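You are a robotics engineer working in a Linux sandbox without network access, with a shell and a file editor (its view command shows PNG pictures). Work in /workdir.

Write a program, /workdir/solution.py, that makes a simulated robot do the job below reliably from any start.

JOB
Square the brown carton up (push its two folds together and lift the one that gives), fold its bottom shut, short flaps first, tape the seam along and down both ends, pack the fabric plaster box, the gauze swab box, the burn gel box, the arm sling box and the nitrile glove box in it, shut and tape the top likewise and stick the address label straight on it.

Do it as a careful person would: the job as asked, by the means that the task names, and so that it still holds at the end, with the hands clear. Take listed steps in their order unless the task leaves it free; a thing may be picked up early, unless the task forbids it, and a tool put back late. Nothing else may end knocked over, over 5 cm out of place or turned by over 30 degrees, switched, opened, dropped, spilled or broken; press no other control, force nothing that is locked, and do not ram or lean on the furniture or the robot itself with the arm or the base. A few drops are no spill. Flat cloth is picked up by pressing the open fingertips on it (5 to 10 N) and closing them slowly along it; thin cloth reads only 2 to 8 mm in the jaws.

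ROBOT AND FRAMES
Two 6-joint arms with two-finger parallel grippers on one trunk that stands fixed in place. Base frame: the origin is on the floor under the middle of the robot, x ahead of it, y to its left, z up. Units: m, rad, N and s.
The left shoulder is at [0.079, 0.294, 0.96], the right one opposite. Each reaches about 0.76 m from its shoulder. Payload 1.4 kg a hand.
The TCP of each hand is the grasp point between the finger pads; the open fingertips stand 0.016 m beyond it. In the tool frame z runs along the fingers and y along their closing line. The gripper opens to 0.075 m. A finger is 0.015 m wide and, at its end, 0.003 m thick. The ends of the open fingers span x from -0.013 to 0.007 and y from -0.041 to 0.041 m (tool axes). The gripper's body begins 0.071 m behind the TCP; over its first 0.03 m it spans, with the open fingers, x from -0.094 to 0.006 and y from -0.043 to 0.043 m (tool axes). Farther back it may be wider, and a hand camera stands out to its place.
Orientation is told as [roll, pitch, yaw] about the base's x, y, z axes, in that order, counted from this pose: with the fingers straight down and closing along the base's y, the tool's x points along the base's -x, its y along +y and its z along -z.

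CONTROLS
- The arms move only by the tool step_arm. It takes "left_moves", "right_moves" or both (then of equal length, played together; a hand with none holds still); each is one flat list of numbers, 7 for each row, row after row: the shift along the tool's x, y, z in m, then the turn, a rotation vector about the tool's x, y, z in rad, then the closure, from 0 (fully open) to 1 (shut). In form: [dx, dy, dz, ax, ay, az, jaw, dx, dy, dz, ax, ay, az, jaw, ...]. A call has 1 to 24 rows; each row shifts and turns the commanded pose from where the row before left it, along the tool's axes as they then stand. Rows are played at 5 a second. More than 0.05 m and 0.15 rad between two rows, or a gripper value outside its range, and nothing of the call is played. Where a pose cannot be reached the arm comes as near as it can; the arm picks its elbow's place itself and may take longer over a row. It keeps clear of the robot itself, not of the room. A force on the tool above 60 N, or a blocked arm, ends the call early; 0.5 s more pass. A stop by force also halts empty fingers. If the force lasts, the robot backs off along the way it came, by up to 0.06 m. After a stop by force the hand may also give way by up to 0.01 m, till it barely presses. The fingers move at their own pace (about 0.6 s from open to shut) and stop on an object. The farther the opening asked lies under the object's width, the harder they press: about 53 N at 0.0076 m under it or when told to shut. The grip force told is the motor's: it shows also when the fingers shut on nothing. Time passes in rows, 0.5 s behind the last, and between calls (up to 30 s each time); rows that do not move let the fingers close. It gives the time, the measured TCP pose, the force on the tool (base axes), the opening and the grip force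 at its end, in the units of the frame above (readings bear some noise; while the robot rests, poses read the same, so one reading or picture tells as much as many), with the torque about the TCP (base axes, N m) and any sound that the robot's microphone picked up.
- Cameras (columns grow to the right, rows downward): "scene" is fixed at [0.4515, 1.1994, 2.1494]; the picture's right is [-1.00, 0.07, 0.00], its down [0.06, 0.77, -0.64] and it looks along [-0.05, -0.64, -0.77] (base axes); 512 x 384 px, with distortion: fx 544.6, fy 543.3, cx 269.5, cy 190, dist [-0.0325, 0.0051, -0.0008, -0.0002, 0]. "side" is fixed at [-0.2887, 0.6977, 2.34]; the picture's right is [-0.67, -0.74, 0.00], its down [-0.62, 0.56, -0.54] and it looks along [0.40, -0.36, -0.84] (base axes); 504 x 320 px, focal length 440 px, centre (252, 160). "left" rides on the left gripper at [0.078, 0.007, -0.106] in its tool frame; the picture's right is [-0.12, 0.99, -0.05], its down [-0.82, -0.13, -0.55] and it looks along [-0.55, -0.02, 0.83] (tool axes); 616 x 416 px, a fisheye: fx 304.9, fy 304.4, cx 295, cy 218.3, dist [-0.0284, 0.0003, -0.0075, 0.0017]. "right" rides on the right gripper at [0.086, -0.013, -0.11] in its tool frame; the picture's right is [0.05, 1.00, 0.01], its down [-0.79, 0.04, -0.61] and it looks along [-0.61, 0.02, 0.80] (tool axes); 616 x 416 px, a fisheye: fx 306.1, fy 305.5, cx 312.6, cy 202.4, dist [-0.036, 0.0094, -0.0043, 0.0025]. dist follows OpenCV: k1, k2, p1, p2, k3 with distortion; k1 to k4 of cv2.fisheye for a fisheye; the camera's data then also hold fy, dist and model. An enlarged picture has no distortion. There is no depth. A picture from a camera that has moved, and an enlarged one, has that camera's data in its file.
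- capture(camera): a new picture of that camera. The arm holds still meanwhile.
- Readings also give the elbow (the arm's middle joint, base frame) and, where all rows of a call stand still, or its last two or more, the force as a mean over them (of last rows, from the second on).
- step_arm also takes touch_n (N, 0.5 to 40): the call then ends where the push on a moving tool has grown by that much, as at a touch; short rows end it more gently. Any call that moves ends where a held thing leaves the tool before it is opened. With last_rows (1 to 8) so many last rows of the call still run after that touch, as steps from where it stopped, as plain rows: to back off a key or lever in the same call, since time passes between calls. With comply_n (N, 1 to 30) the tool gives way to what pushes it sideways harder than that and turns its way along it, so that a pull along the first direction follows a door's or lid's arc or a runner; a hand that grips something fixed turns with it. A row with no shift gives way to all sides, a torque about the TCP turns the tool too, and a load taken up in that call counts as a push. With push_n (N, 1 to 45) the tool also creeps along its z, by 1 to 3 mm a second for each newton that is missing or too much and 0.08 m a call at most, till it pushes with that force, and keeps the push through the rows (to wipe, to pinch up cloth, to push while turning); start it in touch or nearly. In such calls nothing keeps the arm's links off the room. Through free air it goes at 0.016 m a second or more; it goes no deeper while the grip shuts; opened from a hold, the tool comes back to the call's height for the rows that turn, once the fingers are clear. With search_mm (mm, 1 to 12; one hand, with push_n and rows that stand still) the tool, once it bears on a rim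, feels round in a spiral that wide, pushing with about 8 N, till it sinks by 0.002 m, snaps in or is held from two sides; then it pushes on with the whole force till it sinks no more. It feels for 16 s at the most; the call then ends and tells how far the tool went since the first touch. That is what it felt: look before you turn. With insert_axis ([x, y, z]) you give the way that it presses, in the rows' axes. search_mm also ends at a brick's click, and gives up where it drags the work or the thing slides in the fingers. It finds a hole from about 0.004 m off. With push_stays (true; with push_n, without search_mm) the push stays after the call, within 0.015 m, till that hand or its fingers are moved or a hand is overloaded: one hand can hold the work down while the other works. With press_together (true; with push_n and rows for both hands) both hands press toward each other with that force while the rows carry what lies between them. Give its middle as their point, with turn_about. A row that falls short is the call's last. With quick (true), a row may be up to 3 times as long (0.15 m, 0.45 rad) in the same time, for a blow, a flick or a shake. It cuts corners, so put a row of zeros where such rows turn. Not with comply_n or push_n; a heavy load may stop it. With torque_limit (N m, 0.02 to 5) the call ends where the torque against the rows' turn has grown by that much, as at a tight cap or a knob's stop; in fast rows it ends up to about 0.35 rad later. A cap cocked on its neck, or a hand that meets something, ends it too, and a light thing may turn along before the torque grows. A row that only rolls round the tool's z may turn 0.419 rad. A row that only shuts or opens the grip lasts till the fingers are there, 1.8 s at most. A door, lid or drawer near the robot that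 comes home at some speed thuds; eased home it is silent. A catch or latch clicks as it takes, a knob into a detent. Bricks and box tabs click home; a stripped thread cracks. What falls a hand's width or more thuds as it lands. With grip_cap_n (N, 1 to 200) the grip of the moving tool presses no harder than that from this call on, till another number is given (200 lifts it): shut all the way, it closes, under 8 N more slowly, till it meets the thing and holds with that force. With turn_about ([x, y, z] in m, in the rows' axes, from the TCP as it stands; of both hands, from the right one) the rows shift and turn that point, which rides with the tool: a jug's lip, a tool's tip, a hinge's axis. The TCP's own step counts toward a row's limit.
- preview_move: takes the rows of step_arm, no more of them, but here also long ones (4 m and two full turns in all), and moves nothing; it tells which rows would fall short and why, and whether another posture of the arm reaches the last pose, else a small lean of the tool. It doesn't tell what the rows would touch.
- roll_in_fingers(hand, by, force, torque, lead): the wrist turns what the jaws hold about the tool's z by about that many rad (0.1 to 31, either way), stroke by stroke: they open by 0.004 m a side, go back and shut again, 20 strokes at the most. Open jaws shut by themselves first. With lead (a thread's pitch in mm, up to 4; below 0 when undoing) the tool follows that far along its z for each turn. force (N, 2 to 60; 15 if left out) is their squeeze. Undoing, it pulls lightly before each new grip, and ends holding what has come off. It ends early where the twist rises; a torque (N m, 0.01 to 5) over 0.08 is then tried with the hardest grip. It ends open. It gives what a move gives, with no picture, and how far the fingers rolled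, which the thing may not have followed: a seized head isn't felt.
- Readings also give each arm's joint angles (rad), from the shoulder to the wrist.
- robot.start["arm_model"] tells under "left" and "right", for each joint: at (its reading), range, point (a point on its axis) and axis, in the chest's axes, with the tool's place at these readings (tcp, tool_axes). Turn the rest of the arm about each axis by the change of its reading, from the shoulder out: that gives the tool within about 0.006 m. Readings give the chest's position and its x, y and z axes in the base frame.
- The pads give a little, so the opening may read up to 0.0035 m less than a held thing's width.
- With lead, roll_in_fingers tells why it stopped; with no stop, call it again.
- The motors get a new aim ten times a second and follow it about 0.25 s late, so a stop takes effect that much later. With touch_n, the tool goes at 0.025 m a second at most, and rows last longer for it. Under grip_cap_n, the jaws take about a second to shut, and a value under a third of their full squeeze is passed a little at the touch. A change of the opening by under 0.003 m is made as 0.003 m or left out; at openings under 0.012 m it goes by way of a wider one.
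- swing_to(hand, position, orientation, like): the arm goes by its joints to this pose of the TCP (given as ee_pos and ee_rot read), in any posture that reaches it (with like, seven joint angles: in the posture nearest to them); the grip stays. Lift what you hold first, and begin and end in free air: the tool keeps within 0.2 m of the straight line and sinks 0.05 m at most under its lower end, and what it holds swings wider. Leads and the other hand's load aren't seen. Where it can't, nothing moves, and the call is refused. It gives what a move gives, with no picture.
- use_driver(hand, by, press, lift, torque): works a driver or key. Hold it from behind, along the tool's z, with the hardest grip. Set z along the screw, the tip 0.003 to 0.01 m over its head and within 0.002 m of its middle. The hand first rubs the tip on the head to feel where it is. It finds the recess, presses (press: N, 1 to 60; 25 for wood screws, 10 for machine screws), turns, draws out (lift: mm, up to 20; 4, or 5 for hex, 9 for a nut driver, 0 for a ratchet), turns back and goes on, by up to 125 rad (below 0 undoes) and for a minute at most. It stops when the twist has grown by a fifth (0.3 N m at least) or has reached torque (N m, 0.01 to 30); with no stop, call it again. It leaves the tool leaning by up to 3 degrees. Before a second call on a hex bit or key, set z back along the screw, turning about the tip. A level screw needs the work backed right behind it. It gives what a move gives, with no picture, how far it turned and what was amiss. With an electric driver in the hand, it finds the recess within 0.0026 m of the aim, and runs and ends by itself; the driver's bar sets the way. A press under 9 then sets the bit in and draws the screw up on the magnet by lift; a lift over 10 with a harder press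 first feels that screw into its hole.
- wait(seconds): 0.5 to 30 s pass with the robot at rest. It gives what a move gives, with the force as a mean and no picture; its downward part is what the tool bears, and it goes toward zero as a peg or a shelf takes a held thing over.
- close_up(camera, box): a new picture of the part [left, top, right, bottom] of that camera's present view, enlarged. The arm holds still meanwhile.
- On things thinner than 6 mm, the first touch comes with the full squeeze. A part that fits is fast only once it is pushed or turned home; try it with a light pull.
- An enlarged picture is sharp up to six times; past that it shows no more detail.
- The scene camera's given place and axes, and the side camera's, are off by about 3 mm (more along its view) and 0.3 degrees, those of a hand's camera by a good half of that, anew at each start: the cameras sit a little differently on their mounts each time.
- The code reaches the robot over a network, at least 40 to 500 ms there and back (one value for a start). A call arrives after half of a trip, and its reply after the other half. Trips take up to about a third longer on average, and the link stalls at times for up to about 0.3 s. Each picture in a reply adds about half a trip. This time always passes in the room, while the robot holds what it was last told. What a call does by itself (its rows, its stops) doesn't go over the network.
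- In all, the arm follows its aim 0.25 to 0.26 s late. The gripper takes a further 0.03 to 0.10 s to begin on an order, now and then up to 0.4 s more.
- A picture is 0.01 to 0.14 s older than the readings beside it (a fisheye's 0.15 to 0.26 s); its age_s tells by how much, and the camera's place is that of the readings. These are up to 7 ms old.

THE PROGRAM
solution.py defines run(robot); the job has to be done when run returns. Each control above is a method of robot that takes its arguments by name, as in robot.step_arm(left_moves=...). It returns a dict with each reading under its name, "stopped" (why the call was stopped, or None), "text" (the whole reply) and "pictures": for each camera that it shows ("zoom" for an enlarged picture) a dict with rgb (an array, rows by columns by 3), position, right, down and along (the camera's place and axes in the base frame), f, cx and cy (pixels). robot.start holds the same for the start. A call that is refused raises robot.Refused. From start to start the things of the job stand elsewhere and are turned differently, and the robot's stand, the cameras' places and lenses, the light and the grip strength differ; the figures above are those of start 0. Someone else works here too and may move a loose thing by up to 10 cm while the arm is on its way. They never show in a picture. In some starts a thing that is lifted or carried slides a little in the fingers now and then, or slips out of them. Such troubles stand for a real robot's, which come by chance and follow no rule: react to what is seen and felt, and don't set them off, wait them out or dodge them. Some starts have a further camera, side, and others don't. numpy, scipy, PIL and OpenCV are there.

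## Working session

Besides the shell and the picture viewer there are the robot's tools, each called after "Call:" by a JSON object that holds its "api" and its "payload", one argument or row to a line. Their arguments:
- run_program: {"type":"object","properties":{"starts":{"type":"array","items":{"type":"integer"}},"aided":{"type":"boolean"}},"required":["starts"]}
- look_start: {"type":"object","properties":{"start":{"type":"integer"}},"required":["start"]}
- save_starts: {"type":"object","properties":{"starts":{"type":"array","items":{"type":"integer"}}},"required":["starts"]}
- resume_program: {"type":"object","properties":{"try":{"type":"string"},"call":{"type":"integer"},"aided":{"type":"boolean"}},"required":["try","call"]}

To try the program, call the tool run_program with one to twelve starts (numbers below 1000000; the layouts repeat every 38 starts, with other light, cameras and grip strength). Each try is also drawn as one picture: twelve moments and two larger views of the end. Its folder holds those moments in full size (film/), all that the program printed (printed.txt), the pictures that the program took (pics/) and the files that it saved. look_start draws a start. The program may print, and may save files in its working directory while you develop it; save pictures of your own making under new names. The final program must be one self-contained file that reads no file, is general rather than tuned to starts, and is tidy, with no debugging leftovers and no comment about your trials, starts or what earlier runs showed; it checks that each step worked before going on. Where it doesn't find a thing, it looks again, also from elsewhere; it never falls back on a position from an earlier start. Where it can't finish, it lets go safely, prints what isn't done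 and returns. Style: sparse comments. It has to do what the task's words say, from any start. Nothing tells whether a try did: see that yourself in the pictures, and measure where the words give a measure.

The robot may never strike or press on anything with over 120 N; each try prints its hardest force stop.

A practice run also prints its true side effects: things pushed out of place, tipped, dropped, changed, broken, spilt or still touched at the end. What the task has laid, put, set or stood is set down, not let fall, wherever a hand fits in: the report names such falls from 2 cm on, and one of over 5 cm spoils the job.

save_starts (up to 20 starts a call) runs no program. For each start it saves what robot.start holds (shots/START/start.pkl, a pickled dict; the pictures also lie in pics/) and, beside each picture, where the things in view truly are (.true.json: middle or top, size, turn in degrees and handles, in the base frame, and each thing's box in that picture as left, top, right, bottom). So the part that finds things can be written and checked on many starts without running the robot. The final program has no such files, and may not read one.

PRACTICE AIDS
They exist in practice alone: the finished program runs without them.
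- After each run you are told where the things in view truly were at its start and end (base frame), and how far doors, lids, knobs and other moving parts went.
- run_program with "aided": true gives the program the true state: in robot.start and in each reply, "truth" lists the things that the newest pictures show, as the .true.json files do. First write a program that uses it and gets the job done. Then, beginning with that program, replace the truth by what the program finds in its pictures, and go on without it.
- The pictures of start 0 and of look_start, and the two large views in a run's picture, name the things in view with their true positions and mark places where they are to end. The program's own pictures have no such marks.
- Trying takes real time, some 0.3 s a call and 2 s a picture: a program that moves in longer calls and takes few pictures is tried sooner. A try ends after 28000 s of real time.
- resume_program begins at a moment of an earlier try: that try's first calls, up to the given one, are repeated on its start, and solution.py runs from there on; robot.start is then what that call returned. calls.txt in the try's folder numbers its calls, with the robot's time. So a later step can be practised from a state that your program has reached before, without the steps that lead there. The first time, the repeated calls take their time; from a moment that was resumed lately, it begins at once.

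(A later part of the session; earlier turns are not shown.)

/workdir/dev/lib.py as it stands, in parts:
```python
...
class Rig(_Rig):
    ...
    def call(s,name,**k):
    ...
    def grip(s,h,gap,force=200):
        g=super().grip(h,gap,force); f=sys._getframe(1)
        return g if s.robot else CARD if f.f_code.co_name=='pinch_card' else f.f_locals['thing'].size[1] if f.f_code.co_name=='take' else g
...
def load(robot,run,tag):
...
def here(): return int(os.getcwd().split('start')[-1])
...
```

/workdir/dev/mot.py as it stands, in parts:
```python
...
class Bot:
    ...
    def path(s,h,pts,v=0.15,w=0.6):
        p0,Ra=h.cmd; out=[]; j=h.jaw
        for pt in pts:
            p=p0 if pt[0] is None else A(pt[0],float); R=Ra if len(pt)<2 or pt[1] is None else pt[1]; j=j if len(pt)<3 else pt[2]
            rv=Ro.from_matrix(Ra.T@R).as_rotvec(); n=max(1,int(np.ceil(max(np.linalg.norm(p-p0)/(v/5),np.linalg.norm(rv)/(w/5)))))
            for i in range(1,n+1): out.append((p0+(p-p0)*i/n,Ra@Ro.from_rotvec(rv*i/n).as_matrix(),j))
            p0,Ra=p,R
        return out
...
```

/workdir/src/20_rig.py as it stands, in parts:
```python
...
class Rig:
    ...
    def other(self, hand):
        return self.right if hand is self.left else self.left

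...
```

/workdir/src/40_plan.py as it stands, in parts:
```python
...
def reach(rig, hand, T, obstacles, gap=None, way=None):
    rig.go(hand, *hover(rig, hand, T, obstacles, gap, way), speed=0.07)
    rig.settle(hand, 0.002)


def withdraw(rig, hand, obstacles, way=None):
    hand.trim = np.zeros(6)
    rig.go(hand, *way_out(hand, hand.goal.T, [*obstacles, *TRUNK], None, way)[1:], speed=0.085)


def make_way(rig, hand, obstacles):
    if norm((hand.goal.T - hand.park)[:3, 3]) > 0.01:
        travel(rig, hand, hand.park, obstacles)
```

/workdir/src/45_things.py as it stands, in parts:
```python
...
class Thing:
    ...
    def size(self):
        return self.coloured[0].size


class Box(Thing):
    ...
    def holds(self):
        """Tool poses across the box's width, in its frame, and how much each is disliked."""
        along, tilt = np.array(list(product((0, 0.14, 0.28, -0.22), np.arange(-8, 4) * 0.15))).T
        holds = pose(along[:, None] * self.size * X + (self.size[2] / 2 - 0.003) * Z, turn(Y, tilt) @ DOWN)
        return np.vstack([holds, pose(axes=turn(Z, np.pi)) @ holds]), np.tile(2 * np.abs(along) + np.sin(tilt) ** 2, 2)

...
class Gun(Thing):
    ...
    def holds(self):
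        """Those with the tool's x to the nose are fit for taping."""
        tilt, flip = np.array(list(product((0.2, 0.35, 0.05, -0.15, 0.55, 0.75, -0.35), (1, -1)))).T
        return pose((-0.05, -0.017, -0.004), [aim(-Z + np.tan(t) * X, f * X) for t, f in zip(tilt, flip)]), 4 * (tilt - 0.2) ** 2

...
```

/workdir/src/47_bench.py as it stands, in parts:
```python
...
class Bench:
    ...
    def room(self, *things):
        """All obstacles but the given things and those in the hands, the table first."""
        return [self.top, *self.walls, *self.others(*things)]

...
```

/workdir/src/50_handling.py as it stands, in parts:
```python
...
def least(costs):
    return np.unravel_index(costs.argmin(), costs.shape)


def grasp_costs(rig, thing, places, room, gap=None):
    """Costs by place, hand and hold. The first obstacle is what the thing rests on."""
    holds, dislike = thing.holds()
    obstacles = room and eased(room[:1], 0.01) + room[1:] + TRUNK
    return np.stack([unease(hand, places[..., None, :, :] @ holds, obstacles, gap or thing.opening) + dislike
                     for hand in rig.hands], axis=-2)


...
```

```bash
cd /workdir
cat > solution.py <<'EOF'
import os,sys
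for k in ("OMP_NUM_THREADS","OPENBLAS_NUM_THREADS"): os.environ[k]="1"
sys.path.insert(0,"/workdir/dev")
from main import *
def run(robot):
    b,w,lay=load(robot,'098_start%d'%here(),'0')
    for box in (w.gun,*w.boxes):
        c=grasp_costs(b,box,box.T,w.room(box))
        if c.min()>100: continue
        k=least(c); h,hold=b.hands[k[0]],box.holds()[0][k[1]]
        make_way(b,b.other(h),w.room()); reach(b,h,box.T@hold,w.room(),box.opening)
        def jaw(gaps):
            r=b.call('step_arm',**{h.name+'_moves':[x for g in gaps for x in (0,0,0,0,0,0,1-g/.075)]})
            return '%.1f:%.1f/%.0f%s'%(gaps[-1]*1000,h.gap*1000,r[h.name+'_finger_force'],r.get('heard') or '')
        out=[]
        for g in box.size[1]+.002-np.arange(20)*.0005:
            out.append(jaw([g+.004,g]))
            if 'crack' in out[-1] or box is w.gun and len(out)>9: break
        print(box.name[:6],*out)
        b.grip(h,box.opening); withdraw(b,h,w.room())
EOF
```

```text
(no output)
```

Call:
{"api": "resume_program", "payload": {
  "try": "098_start56",
  "call": 66
}}

```text
start 56: the program ran to its end; ended at 285 s after 107 calls; force stops 0; side effects: rc plasters broken; rc swabs broken; rc burn gel broken; rc sling broken; rc gloves broken; picture: runs/107_start56/film.png
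truly, at the start (base frame, m): brown carton middle [0.392, 0.218, 0.747], turned -71.0 degrees; fabric plaster box middle [0.274, 0.37, 0.757], turned -168.0 degrees; brown carton inside top [0.35, 0.203, 0.823], turned -71.0 degrees; gauze swab box middle [0.685, -0.18, 0.763], turned 3.0 degrees; burn gel box middle [0.318, 0.488, 0.759], turned 90.0 degrees; arm sling box middle [0.524, -0.27, 0.759], turned -15.0 degrees; nitrile glove box middle [0.25, 0.49, 0.76], turned -78.0 degrees; address label middle [0.501, 0.555, 0.82], turned -49.0 degrees; brown carton back bottom flap middle [0.357, 0.047, 0.756], turned to 0.0 degrees (shut 90.0, open 0.0); brown carton back wall middle [0.441, 0.077, 0.756], turned to 178.0 degrees (shut 90.0, open 0.0); brown carton front bottom flap middle [0.308, 0.189, 0.747], turned to 0.0 degrees (shut 90.0, open 0.0); brown carton left bottom flap middle [0.3, 0.223, 0.753], turned to 0.0 degrees (shut 90.0, open 0.0); brown carton left wall middle [0.38, 0.251, 0.753], turned to 2.0 degrees (shut 90.0, open 0.0); brown carton left top flap middle [0.461, 0.279, 0.753], turned to 0.0 degrees (shut 90.0, open 0.0); brown carton back top flap middle [0.525, 0.106, 0.756], turned to 0.0 degrees (shut 90.0, open 0.0); brown carton front top flap middle [0.476, 0.247, 0.747], turned to 0.0 degrees (shut 90.0, open 0.0)
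truly, at the end (base frame, m): brown carton middle [0.392, 0.218, 0.747], turned -71.0 degrees; fabric plaster box middle [0.274, 0.37, 0.757], turned -169.0 degrees; brown carton inside top [0.35, 0.203, 0.823], turned -71.0 degrees; gauze swab box middle [0.685, -0.183, 0.763], turned 3.0 degrees; burn gel box middle [0.321, 0.487, 0.759], turned 90.0 degrees; arm sling box middle [0.524, -0.271, 0.759], turned -15.0 degrees; nitrile glove box middle [0.252, 0.489, 0.76], turned -79.0 degrees; address label middle [0.501, 0.555, 0.82], turned -49.0 degrees; red tape gun middle [0.54, -0.088, 0.774], turned 10.0 degrees; brown carton back top flap middle [0.525, 0.106, 0.756], turned to 0.0 degrees (shut 90.0, open 0.0); brown carton back wall middle [0.441, 0.077, 0.756], turned to 178.0 degrees (shut 90.0, open 0.0); brown carton left bottom flap middle [0.3, 0.223, 0.753], turned to 0.0 degrees (shut 90.0, open 0.0); brown carton back bottom flap middle [0.357, 0.047, 0.756], turned to 0.0 degrees (shut 90.0, open 0.0); brown carton left wall middle [0.38, 0.251, 0.753], turned to 2.0 degrees (shut 90.0, open 0.0); label feeder middle [0.527, 0.578, 0.782], turned -49.0 degrees; carton leaflet middle [0.709, 0.229, 0.877], turned -75.0 degrees
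truly, parts that move: brown carton back bottom flap turns from 90 (shut) to 0 (open) degrees: 0 at the start, 0 to 0 on the way, 0 at the end; brown carton back wall turns from 90 (shut) to 0 (open) degrees: 178 at the start, 178 to 178 on the way, 178 at the end; brown carton front bottom flap turns from 90 (shut) to 0 (open) degrees: 0 at the start, 0 to 0 on the way, 0 at the end; brown carton left bottom flap turns from 90 (shut) to 0 (open) degrees: 0 at the start, 0 to 0 on the way, 0 at the end; brown carton left wall turns from 90 (shut) to 0 (open) degrees: 2 at the start, 2 to 2 on the way, 2 at the end; brown carton left top flap turns from 90 (shut) to 0 (open) degrees: 0 at the start, 0 to 0 on the way, 0 at the end; brown carton back top flap turns from 90 (shut) to 0 (open) degrees: 0 at the start, 0 to 0 on the way, 0 at the end; brown carton front top flap turns from 90 (shut) to 0 (open) degrees: 0 at the start, 0 to 0 on the way, 0 at the end
tape g 23.0:23.0/0 22.5:22.1/0 22.0:22.1/1 21.5:22.1/5 21.0:22.1/7 20.5:22.1/8 20.0:21.8/16 19.5:21.8/20 19.0:21.8/22 18.5:21.8/25
nitril 47.7:47.9/0 47.2:47.0/0 46.7:47.0/0 46.2:45.9/0crack
arm sl 51.0:51.0/1 50.5:51.0/0 50.0:50.1/1 49.5:49.6/2 49.0:48.2/6 48.5:48.7/3 48.0:48.2/4 47.5:48.2/4 47.0:47.9/6 46.5:46.2/0crack
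burn g 34.8:35.0/0 34.3:33.9/0 33.8:33.9/0 33.3:33.0/1 32.8:33.3/1 32.3:32.8/3 31.8:31.4/0crack
fabric 50.1:49.8/0 49.6:49.8/0 49.1:48.7/0 48.6:48.7/0 48.1:47.9/1 47.6:46.2/4 47.1:47.3/0 46.6:46.8/2 46.1:46.5/3 45.6:46.2/5 45.1:45.4/0crack
gauze  54.6:54.9/0 54.1:53.8/0 53.6:53.8/0 53.1:52.6/0 52.6:52.6/0 52.1:51.8/1 51.6:52.1/1 51.1:51.5/2 50.6:51.0/3 50.1:50.7/3 49.6:49.0/4 49.1:49.3/2 48.6:48.7/2 48.1:48.2/3 47.6:47.9/4 47.1:47.9/4 46.6:46.2/4crack
```

```bash
cd /workdir && cat > solution.py <<'EOF'
import os,sys
for k in ("OMP_NUM_THREADS","OPENBLAS_NUM_THREADS"): os.environ[k]="1"
sys.path.insert(0,"/workdir/dev")
from main import *
def run(robot):
    b,w,lay=load(robot,'098_start%d'%here(),'0'); R=np.random.default_rng(0)
    for box in w.boxes:
        c=grasp_costs(b,box,box.T,w.room(box))
        if c.min()>100: continue
        k=least(c); h,hold=b.hands[k[0]],box.holds()[0][k[1]]
        make_way(b,b.other(h),w.room()); reach(b,h,box.T@hold,w.room(),box.opening); b.heard=''
        def jaw(gaps,cap=200):
            r=b.call('step_arm',**{h.name+'_moves':[x for g in gaps for x in (0,0,0,0,0,0,1-g/.075)]},grip_cap_n=cap)
            return r[h.name+'_finger_force']
        def probe():
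            g=box.size[1]+R.uniform(0,.002); n=0
            while n<12 and 'crack' not in b.heard:
                f=jaw([g+.008,g]); n+=1
                if f>2.3: break
                g-=.0006
            return '%.1f/%d'%(f,n)
        def capped(c):
            jaw([box.size[1]+R.uniform(.008,.014)]); return '%.0f'%jaw([0,0,0],c)
        out=[]
        for name,fn,n in (('probe',probe,5),('c1',lambda:capped(1),12),('c2',lambda:capped(2),10),('c3',lambda:capped(3),10),('c5',lambda:capped(5),10)):
            out.append(name)
            for _ in range(n):
                out.append(fn())
                if 'crack' in b.heard: break
            if 'crack' in b.heard: out.append('CRACK'); break
        print(box.name[:6],*out)
        b.grip(h,box.opening); withdraw(b,h,w.room())
EOF
```

```text
(no output)
```

Call:
{"api": "resume_program", "payload": {
  "try": "098_start56",
  "call": 66
}}

```text
start 56: the program ran to its end; ended at 392 s after 173 calls; force stops 0; side effects: rc plasters broken; rc swabs broken; rc burn gel broken; rc sling broken; rc gloves broken; picture: runs/108_start56/film.png
truly, at the start (base frame, m): brown carton middle [0.392, 0.218, 0.747], turned -71.0 degrees; fabric plaster box middle [0.274, 0.37, 0.757], turned -168.0 degrees; brown carton inside top [0.35, 0.203, 0.823], turned -71.0 degrees; gauze swab box middle [0.685, -0.18, 0.763], turned 3.0 degrees; burn gel box middle [0.318, 0.488, 0.759], turned 90.0 degrees; arm sling box middle [0.524, -0.27, 0.759], turned -15.0 degrees; nitrile glove box middle [0.25, 0.49, 0.76], turned -78.0 degrees; address label middle [0.501, 0.555, 0.82], turned -49.0 degrees; brown carton back bottom flap middle [0.357, 0.047, 0.756], turned to 0.0 degrees (shut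 90.0, open 0.0); brown carton back wall middle [0.441, 0.077, 0.756], turned to 178.0 degrees (shut 90.0, open 0.0); brown carton front bottom flap middle [0.308, 0.189, 0.747], turned to 0.0 degrees (shut 90.0, open 0.0); brown carton left bottom flap middle [0.3, 0.223, 0.753], turned to 0.0 degrees (shut 90.0, open 0.0); brown carton left wall middle [0.38, 0.251, 0.753], turned to 2.0 degrees (shut 90.0, open 0.0); brown carton left top flap middle [0.461, 0.279, 0.753], turned to 0.0 degrees (shut 90.0, open 0.0); brown carton back top flap middle [0.525, 0.106, 0.756], turned to 0.0 degrees (shut 90.0, open 0.0); brown carton front top flap middle [0.476, 0.247, 0.747], turned to 0.0 degrees (shut 90.0, open 0.0)
truly, at the end (base frame, m): brown carton middle [0.392, 0.218, 0.747], turned -71.0 degrees; fabric plaster box middle [0.274, 0.37, 0.757], turned -169.0 degrees; brown carton inside top [0.35, 0.203, 0.823], turned -71.0 degrees; gauze swab box middle [0.686, -0.184, 0.763], turned 2.0 degrees; burn gel box middle [0.32, 0.488, 0.759], turned 90.0 degrees; arm sling box middle [0.524, -0.271, 0.759], turned -15.0 degrees; nitrile glove box middle [0.251, 0.489, 0.76], turned -79.0 degrees; address label middle [0.501, 0.555, 0.82], turned -49.0 degrees; red tape gun middle [0.534, -0.088, 0.774], turned 10.0 degrees; brown carton back top flap middle [0.525, 0.106, 0.756], turned to 0.0 degrees (shut 90.0, open 0.0); brown carton back wall middle [0.441, 0.077, 0.756], turned to 178.0 degrees (shut 90.0, open 0.0); brown carton left bottom flap middle [0.3, 0.223, 0.753], turned to 0.0 degrees (shut 90.0, open 0.0); brown carton back bottom flap middle [0.357, 0.047, 0.756], turned to 0.0 degrees (shut 90.0, open 0.0); brown carton left wall middle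 [0.38, 0.251, 0.753], turned to 2.0 degrees (shut 90.0, open 0.0); label feeder middle [0.527, 0.578, 0.782], turned -49.0 degrees; carton leaflet middle [0.709, 0.229, 0.877], turned -75.0 degrees
truly, parts that move: brown carton back bottom flap turns from 90 (shut) to 0 (open) degrees: 0 at the start, 0 to 0 on the way, 0 at the end; brown carton back wall turns from 90 (shut) to 0 (open) degrees: 178 at the start, 178 to 178 on the way, 178 at the end; brown carton front bottom flap turns from 90 (shut) to 0 (open) degrees: 0 at the start, 0 to 0 on the way, 0 at the end; brown carton left bottom flap turns from 90 (shut) to 0 (open) degrees: 0 at the start, 0 to 0 on the way, 0 at the end; brown carton left wall turns from 90 (shut) to 0 (open) degrees: 2 at the start, 2 to 2 on the way, 2 at the end; brown carton left top flap turns from 90 (shut) to 0 (open) degrees: 0 at the start, 0 to 0 on the way, 0 at the end; brown carton back top flap turns from 90 (shut) to 0 (open) degrees: 0 at the start, 0 to 0 on the way, 0 at the end; brown carton front top flap turns from 90 (shut) to 0 (open) degrees: 0 at the start, 0 to 0 on the way, 0 at the end
nitril probe 5.3/3 5.7/3 2.9/4 5.6/4 0.0/7 CRACK
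arm sl probe 5.0/3 2.4/3 2.8/4 0.0/3 CRACK
burn g probe 2.5/4 6.2/4 2.6/3 3.2/6 15.0/3 CRACK
fabric probe 2.6/5 3.6/3 4.9/5 3.6/6 6.0/5 c1 15 CRACK
gauze  probe 2.5/3 3.0/3 2.7/5 4.1/5 2.8/6 c1 0 4 4 1 3 2 5 1 4 2 4 2 c2 4 3 3 5 CRACK
```

```bash
cd /workdir && wc -l src/* && ls dev && ls runs | tail -15
```

```text
   244 src/00_base.py
   110 src/10_space.py
   290 src/20_rig.py
   133 src/30_calib.py
   153 src/35_fit.py
   192 src/40_plan.py
    55 src/42_survey.py
   215 src/45_things.py
   206 src/47_bench.py
   185 src/50_handling.py
   122 src/55_square.py
   227 src/60_carton.py
   159 src/65_flaps.py
   201 src/70_tape.py
    40 src/75_pack.py
    86 src/80_label.py
   149 src/85_layout.py
    49 src/90_run.py
  2816 total
__pycache__
an.py
an2.py
ba.py
benches.pkl
benches.py
build.sh
data.py
dry
ed.py
kin.py
layouts.py
lib.py
main.py
mot.py
py
sol
solt
t.py
t1.py
t2.py
t3.py
t_cal.py
t_cal2.py
t_dry.py
t_limbs.py
t_map.py
t_see.py
t_stat.py
t_stat2.py
t_survey.py
t_tape.py
up.py
who
x_fold.py
x_gun.py
x_label.py
x_tape.py
x_tape1.py
098_start44
098_start47
098_start49
098_start56
098_start73
099_start49
100_start47
101_start49
102_start42
103_start42
104_start42
105_start56
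106_start56
107_start56
108_start56
```

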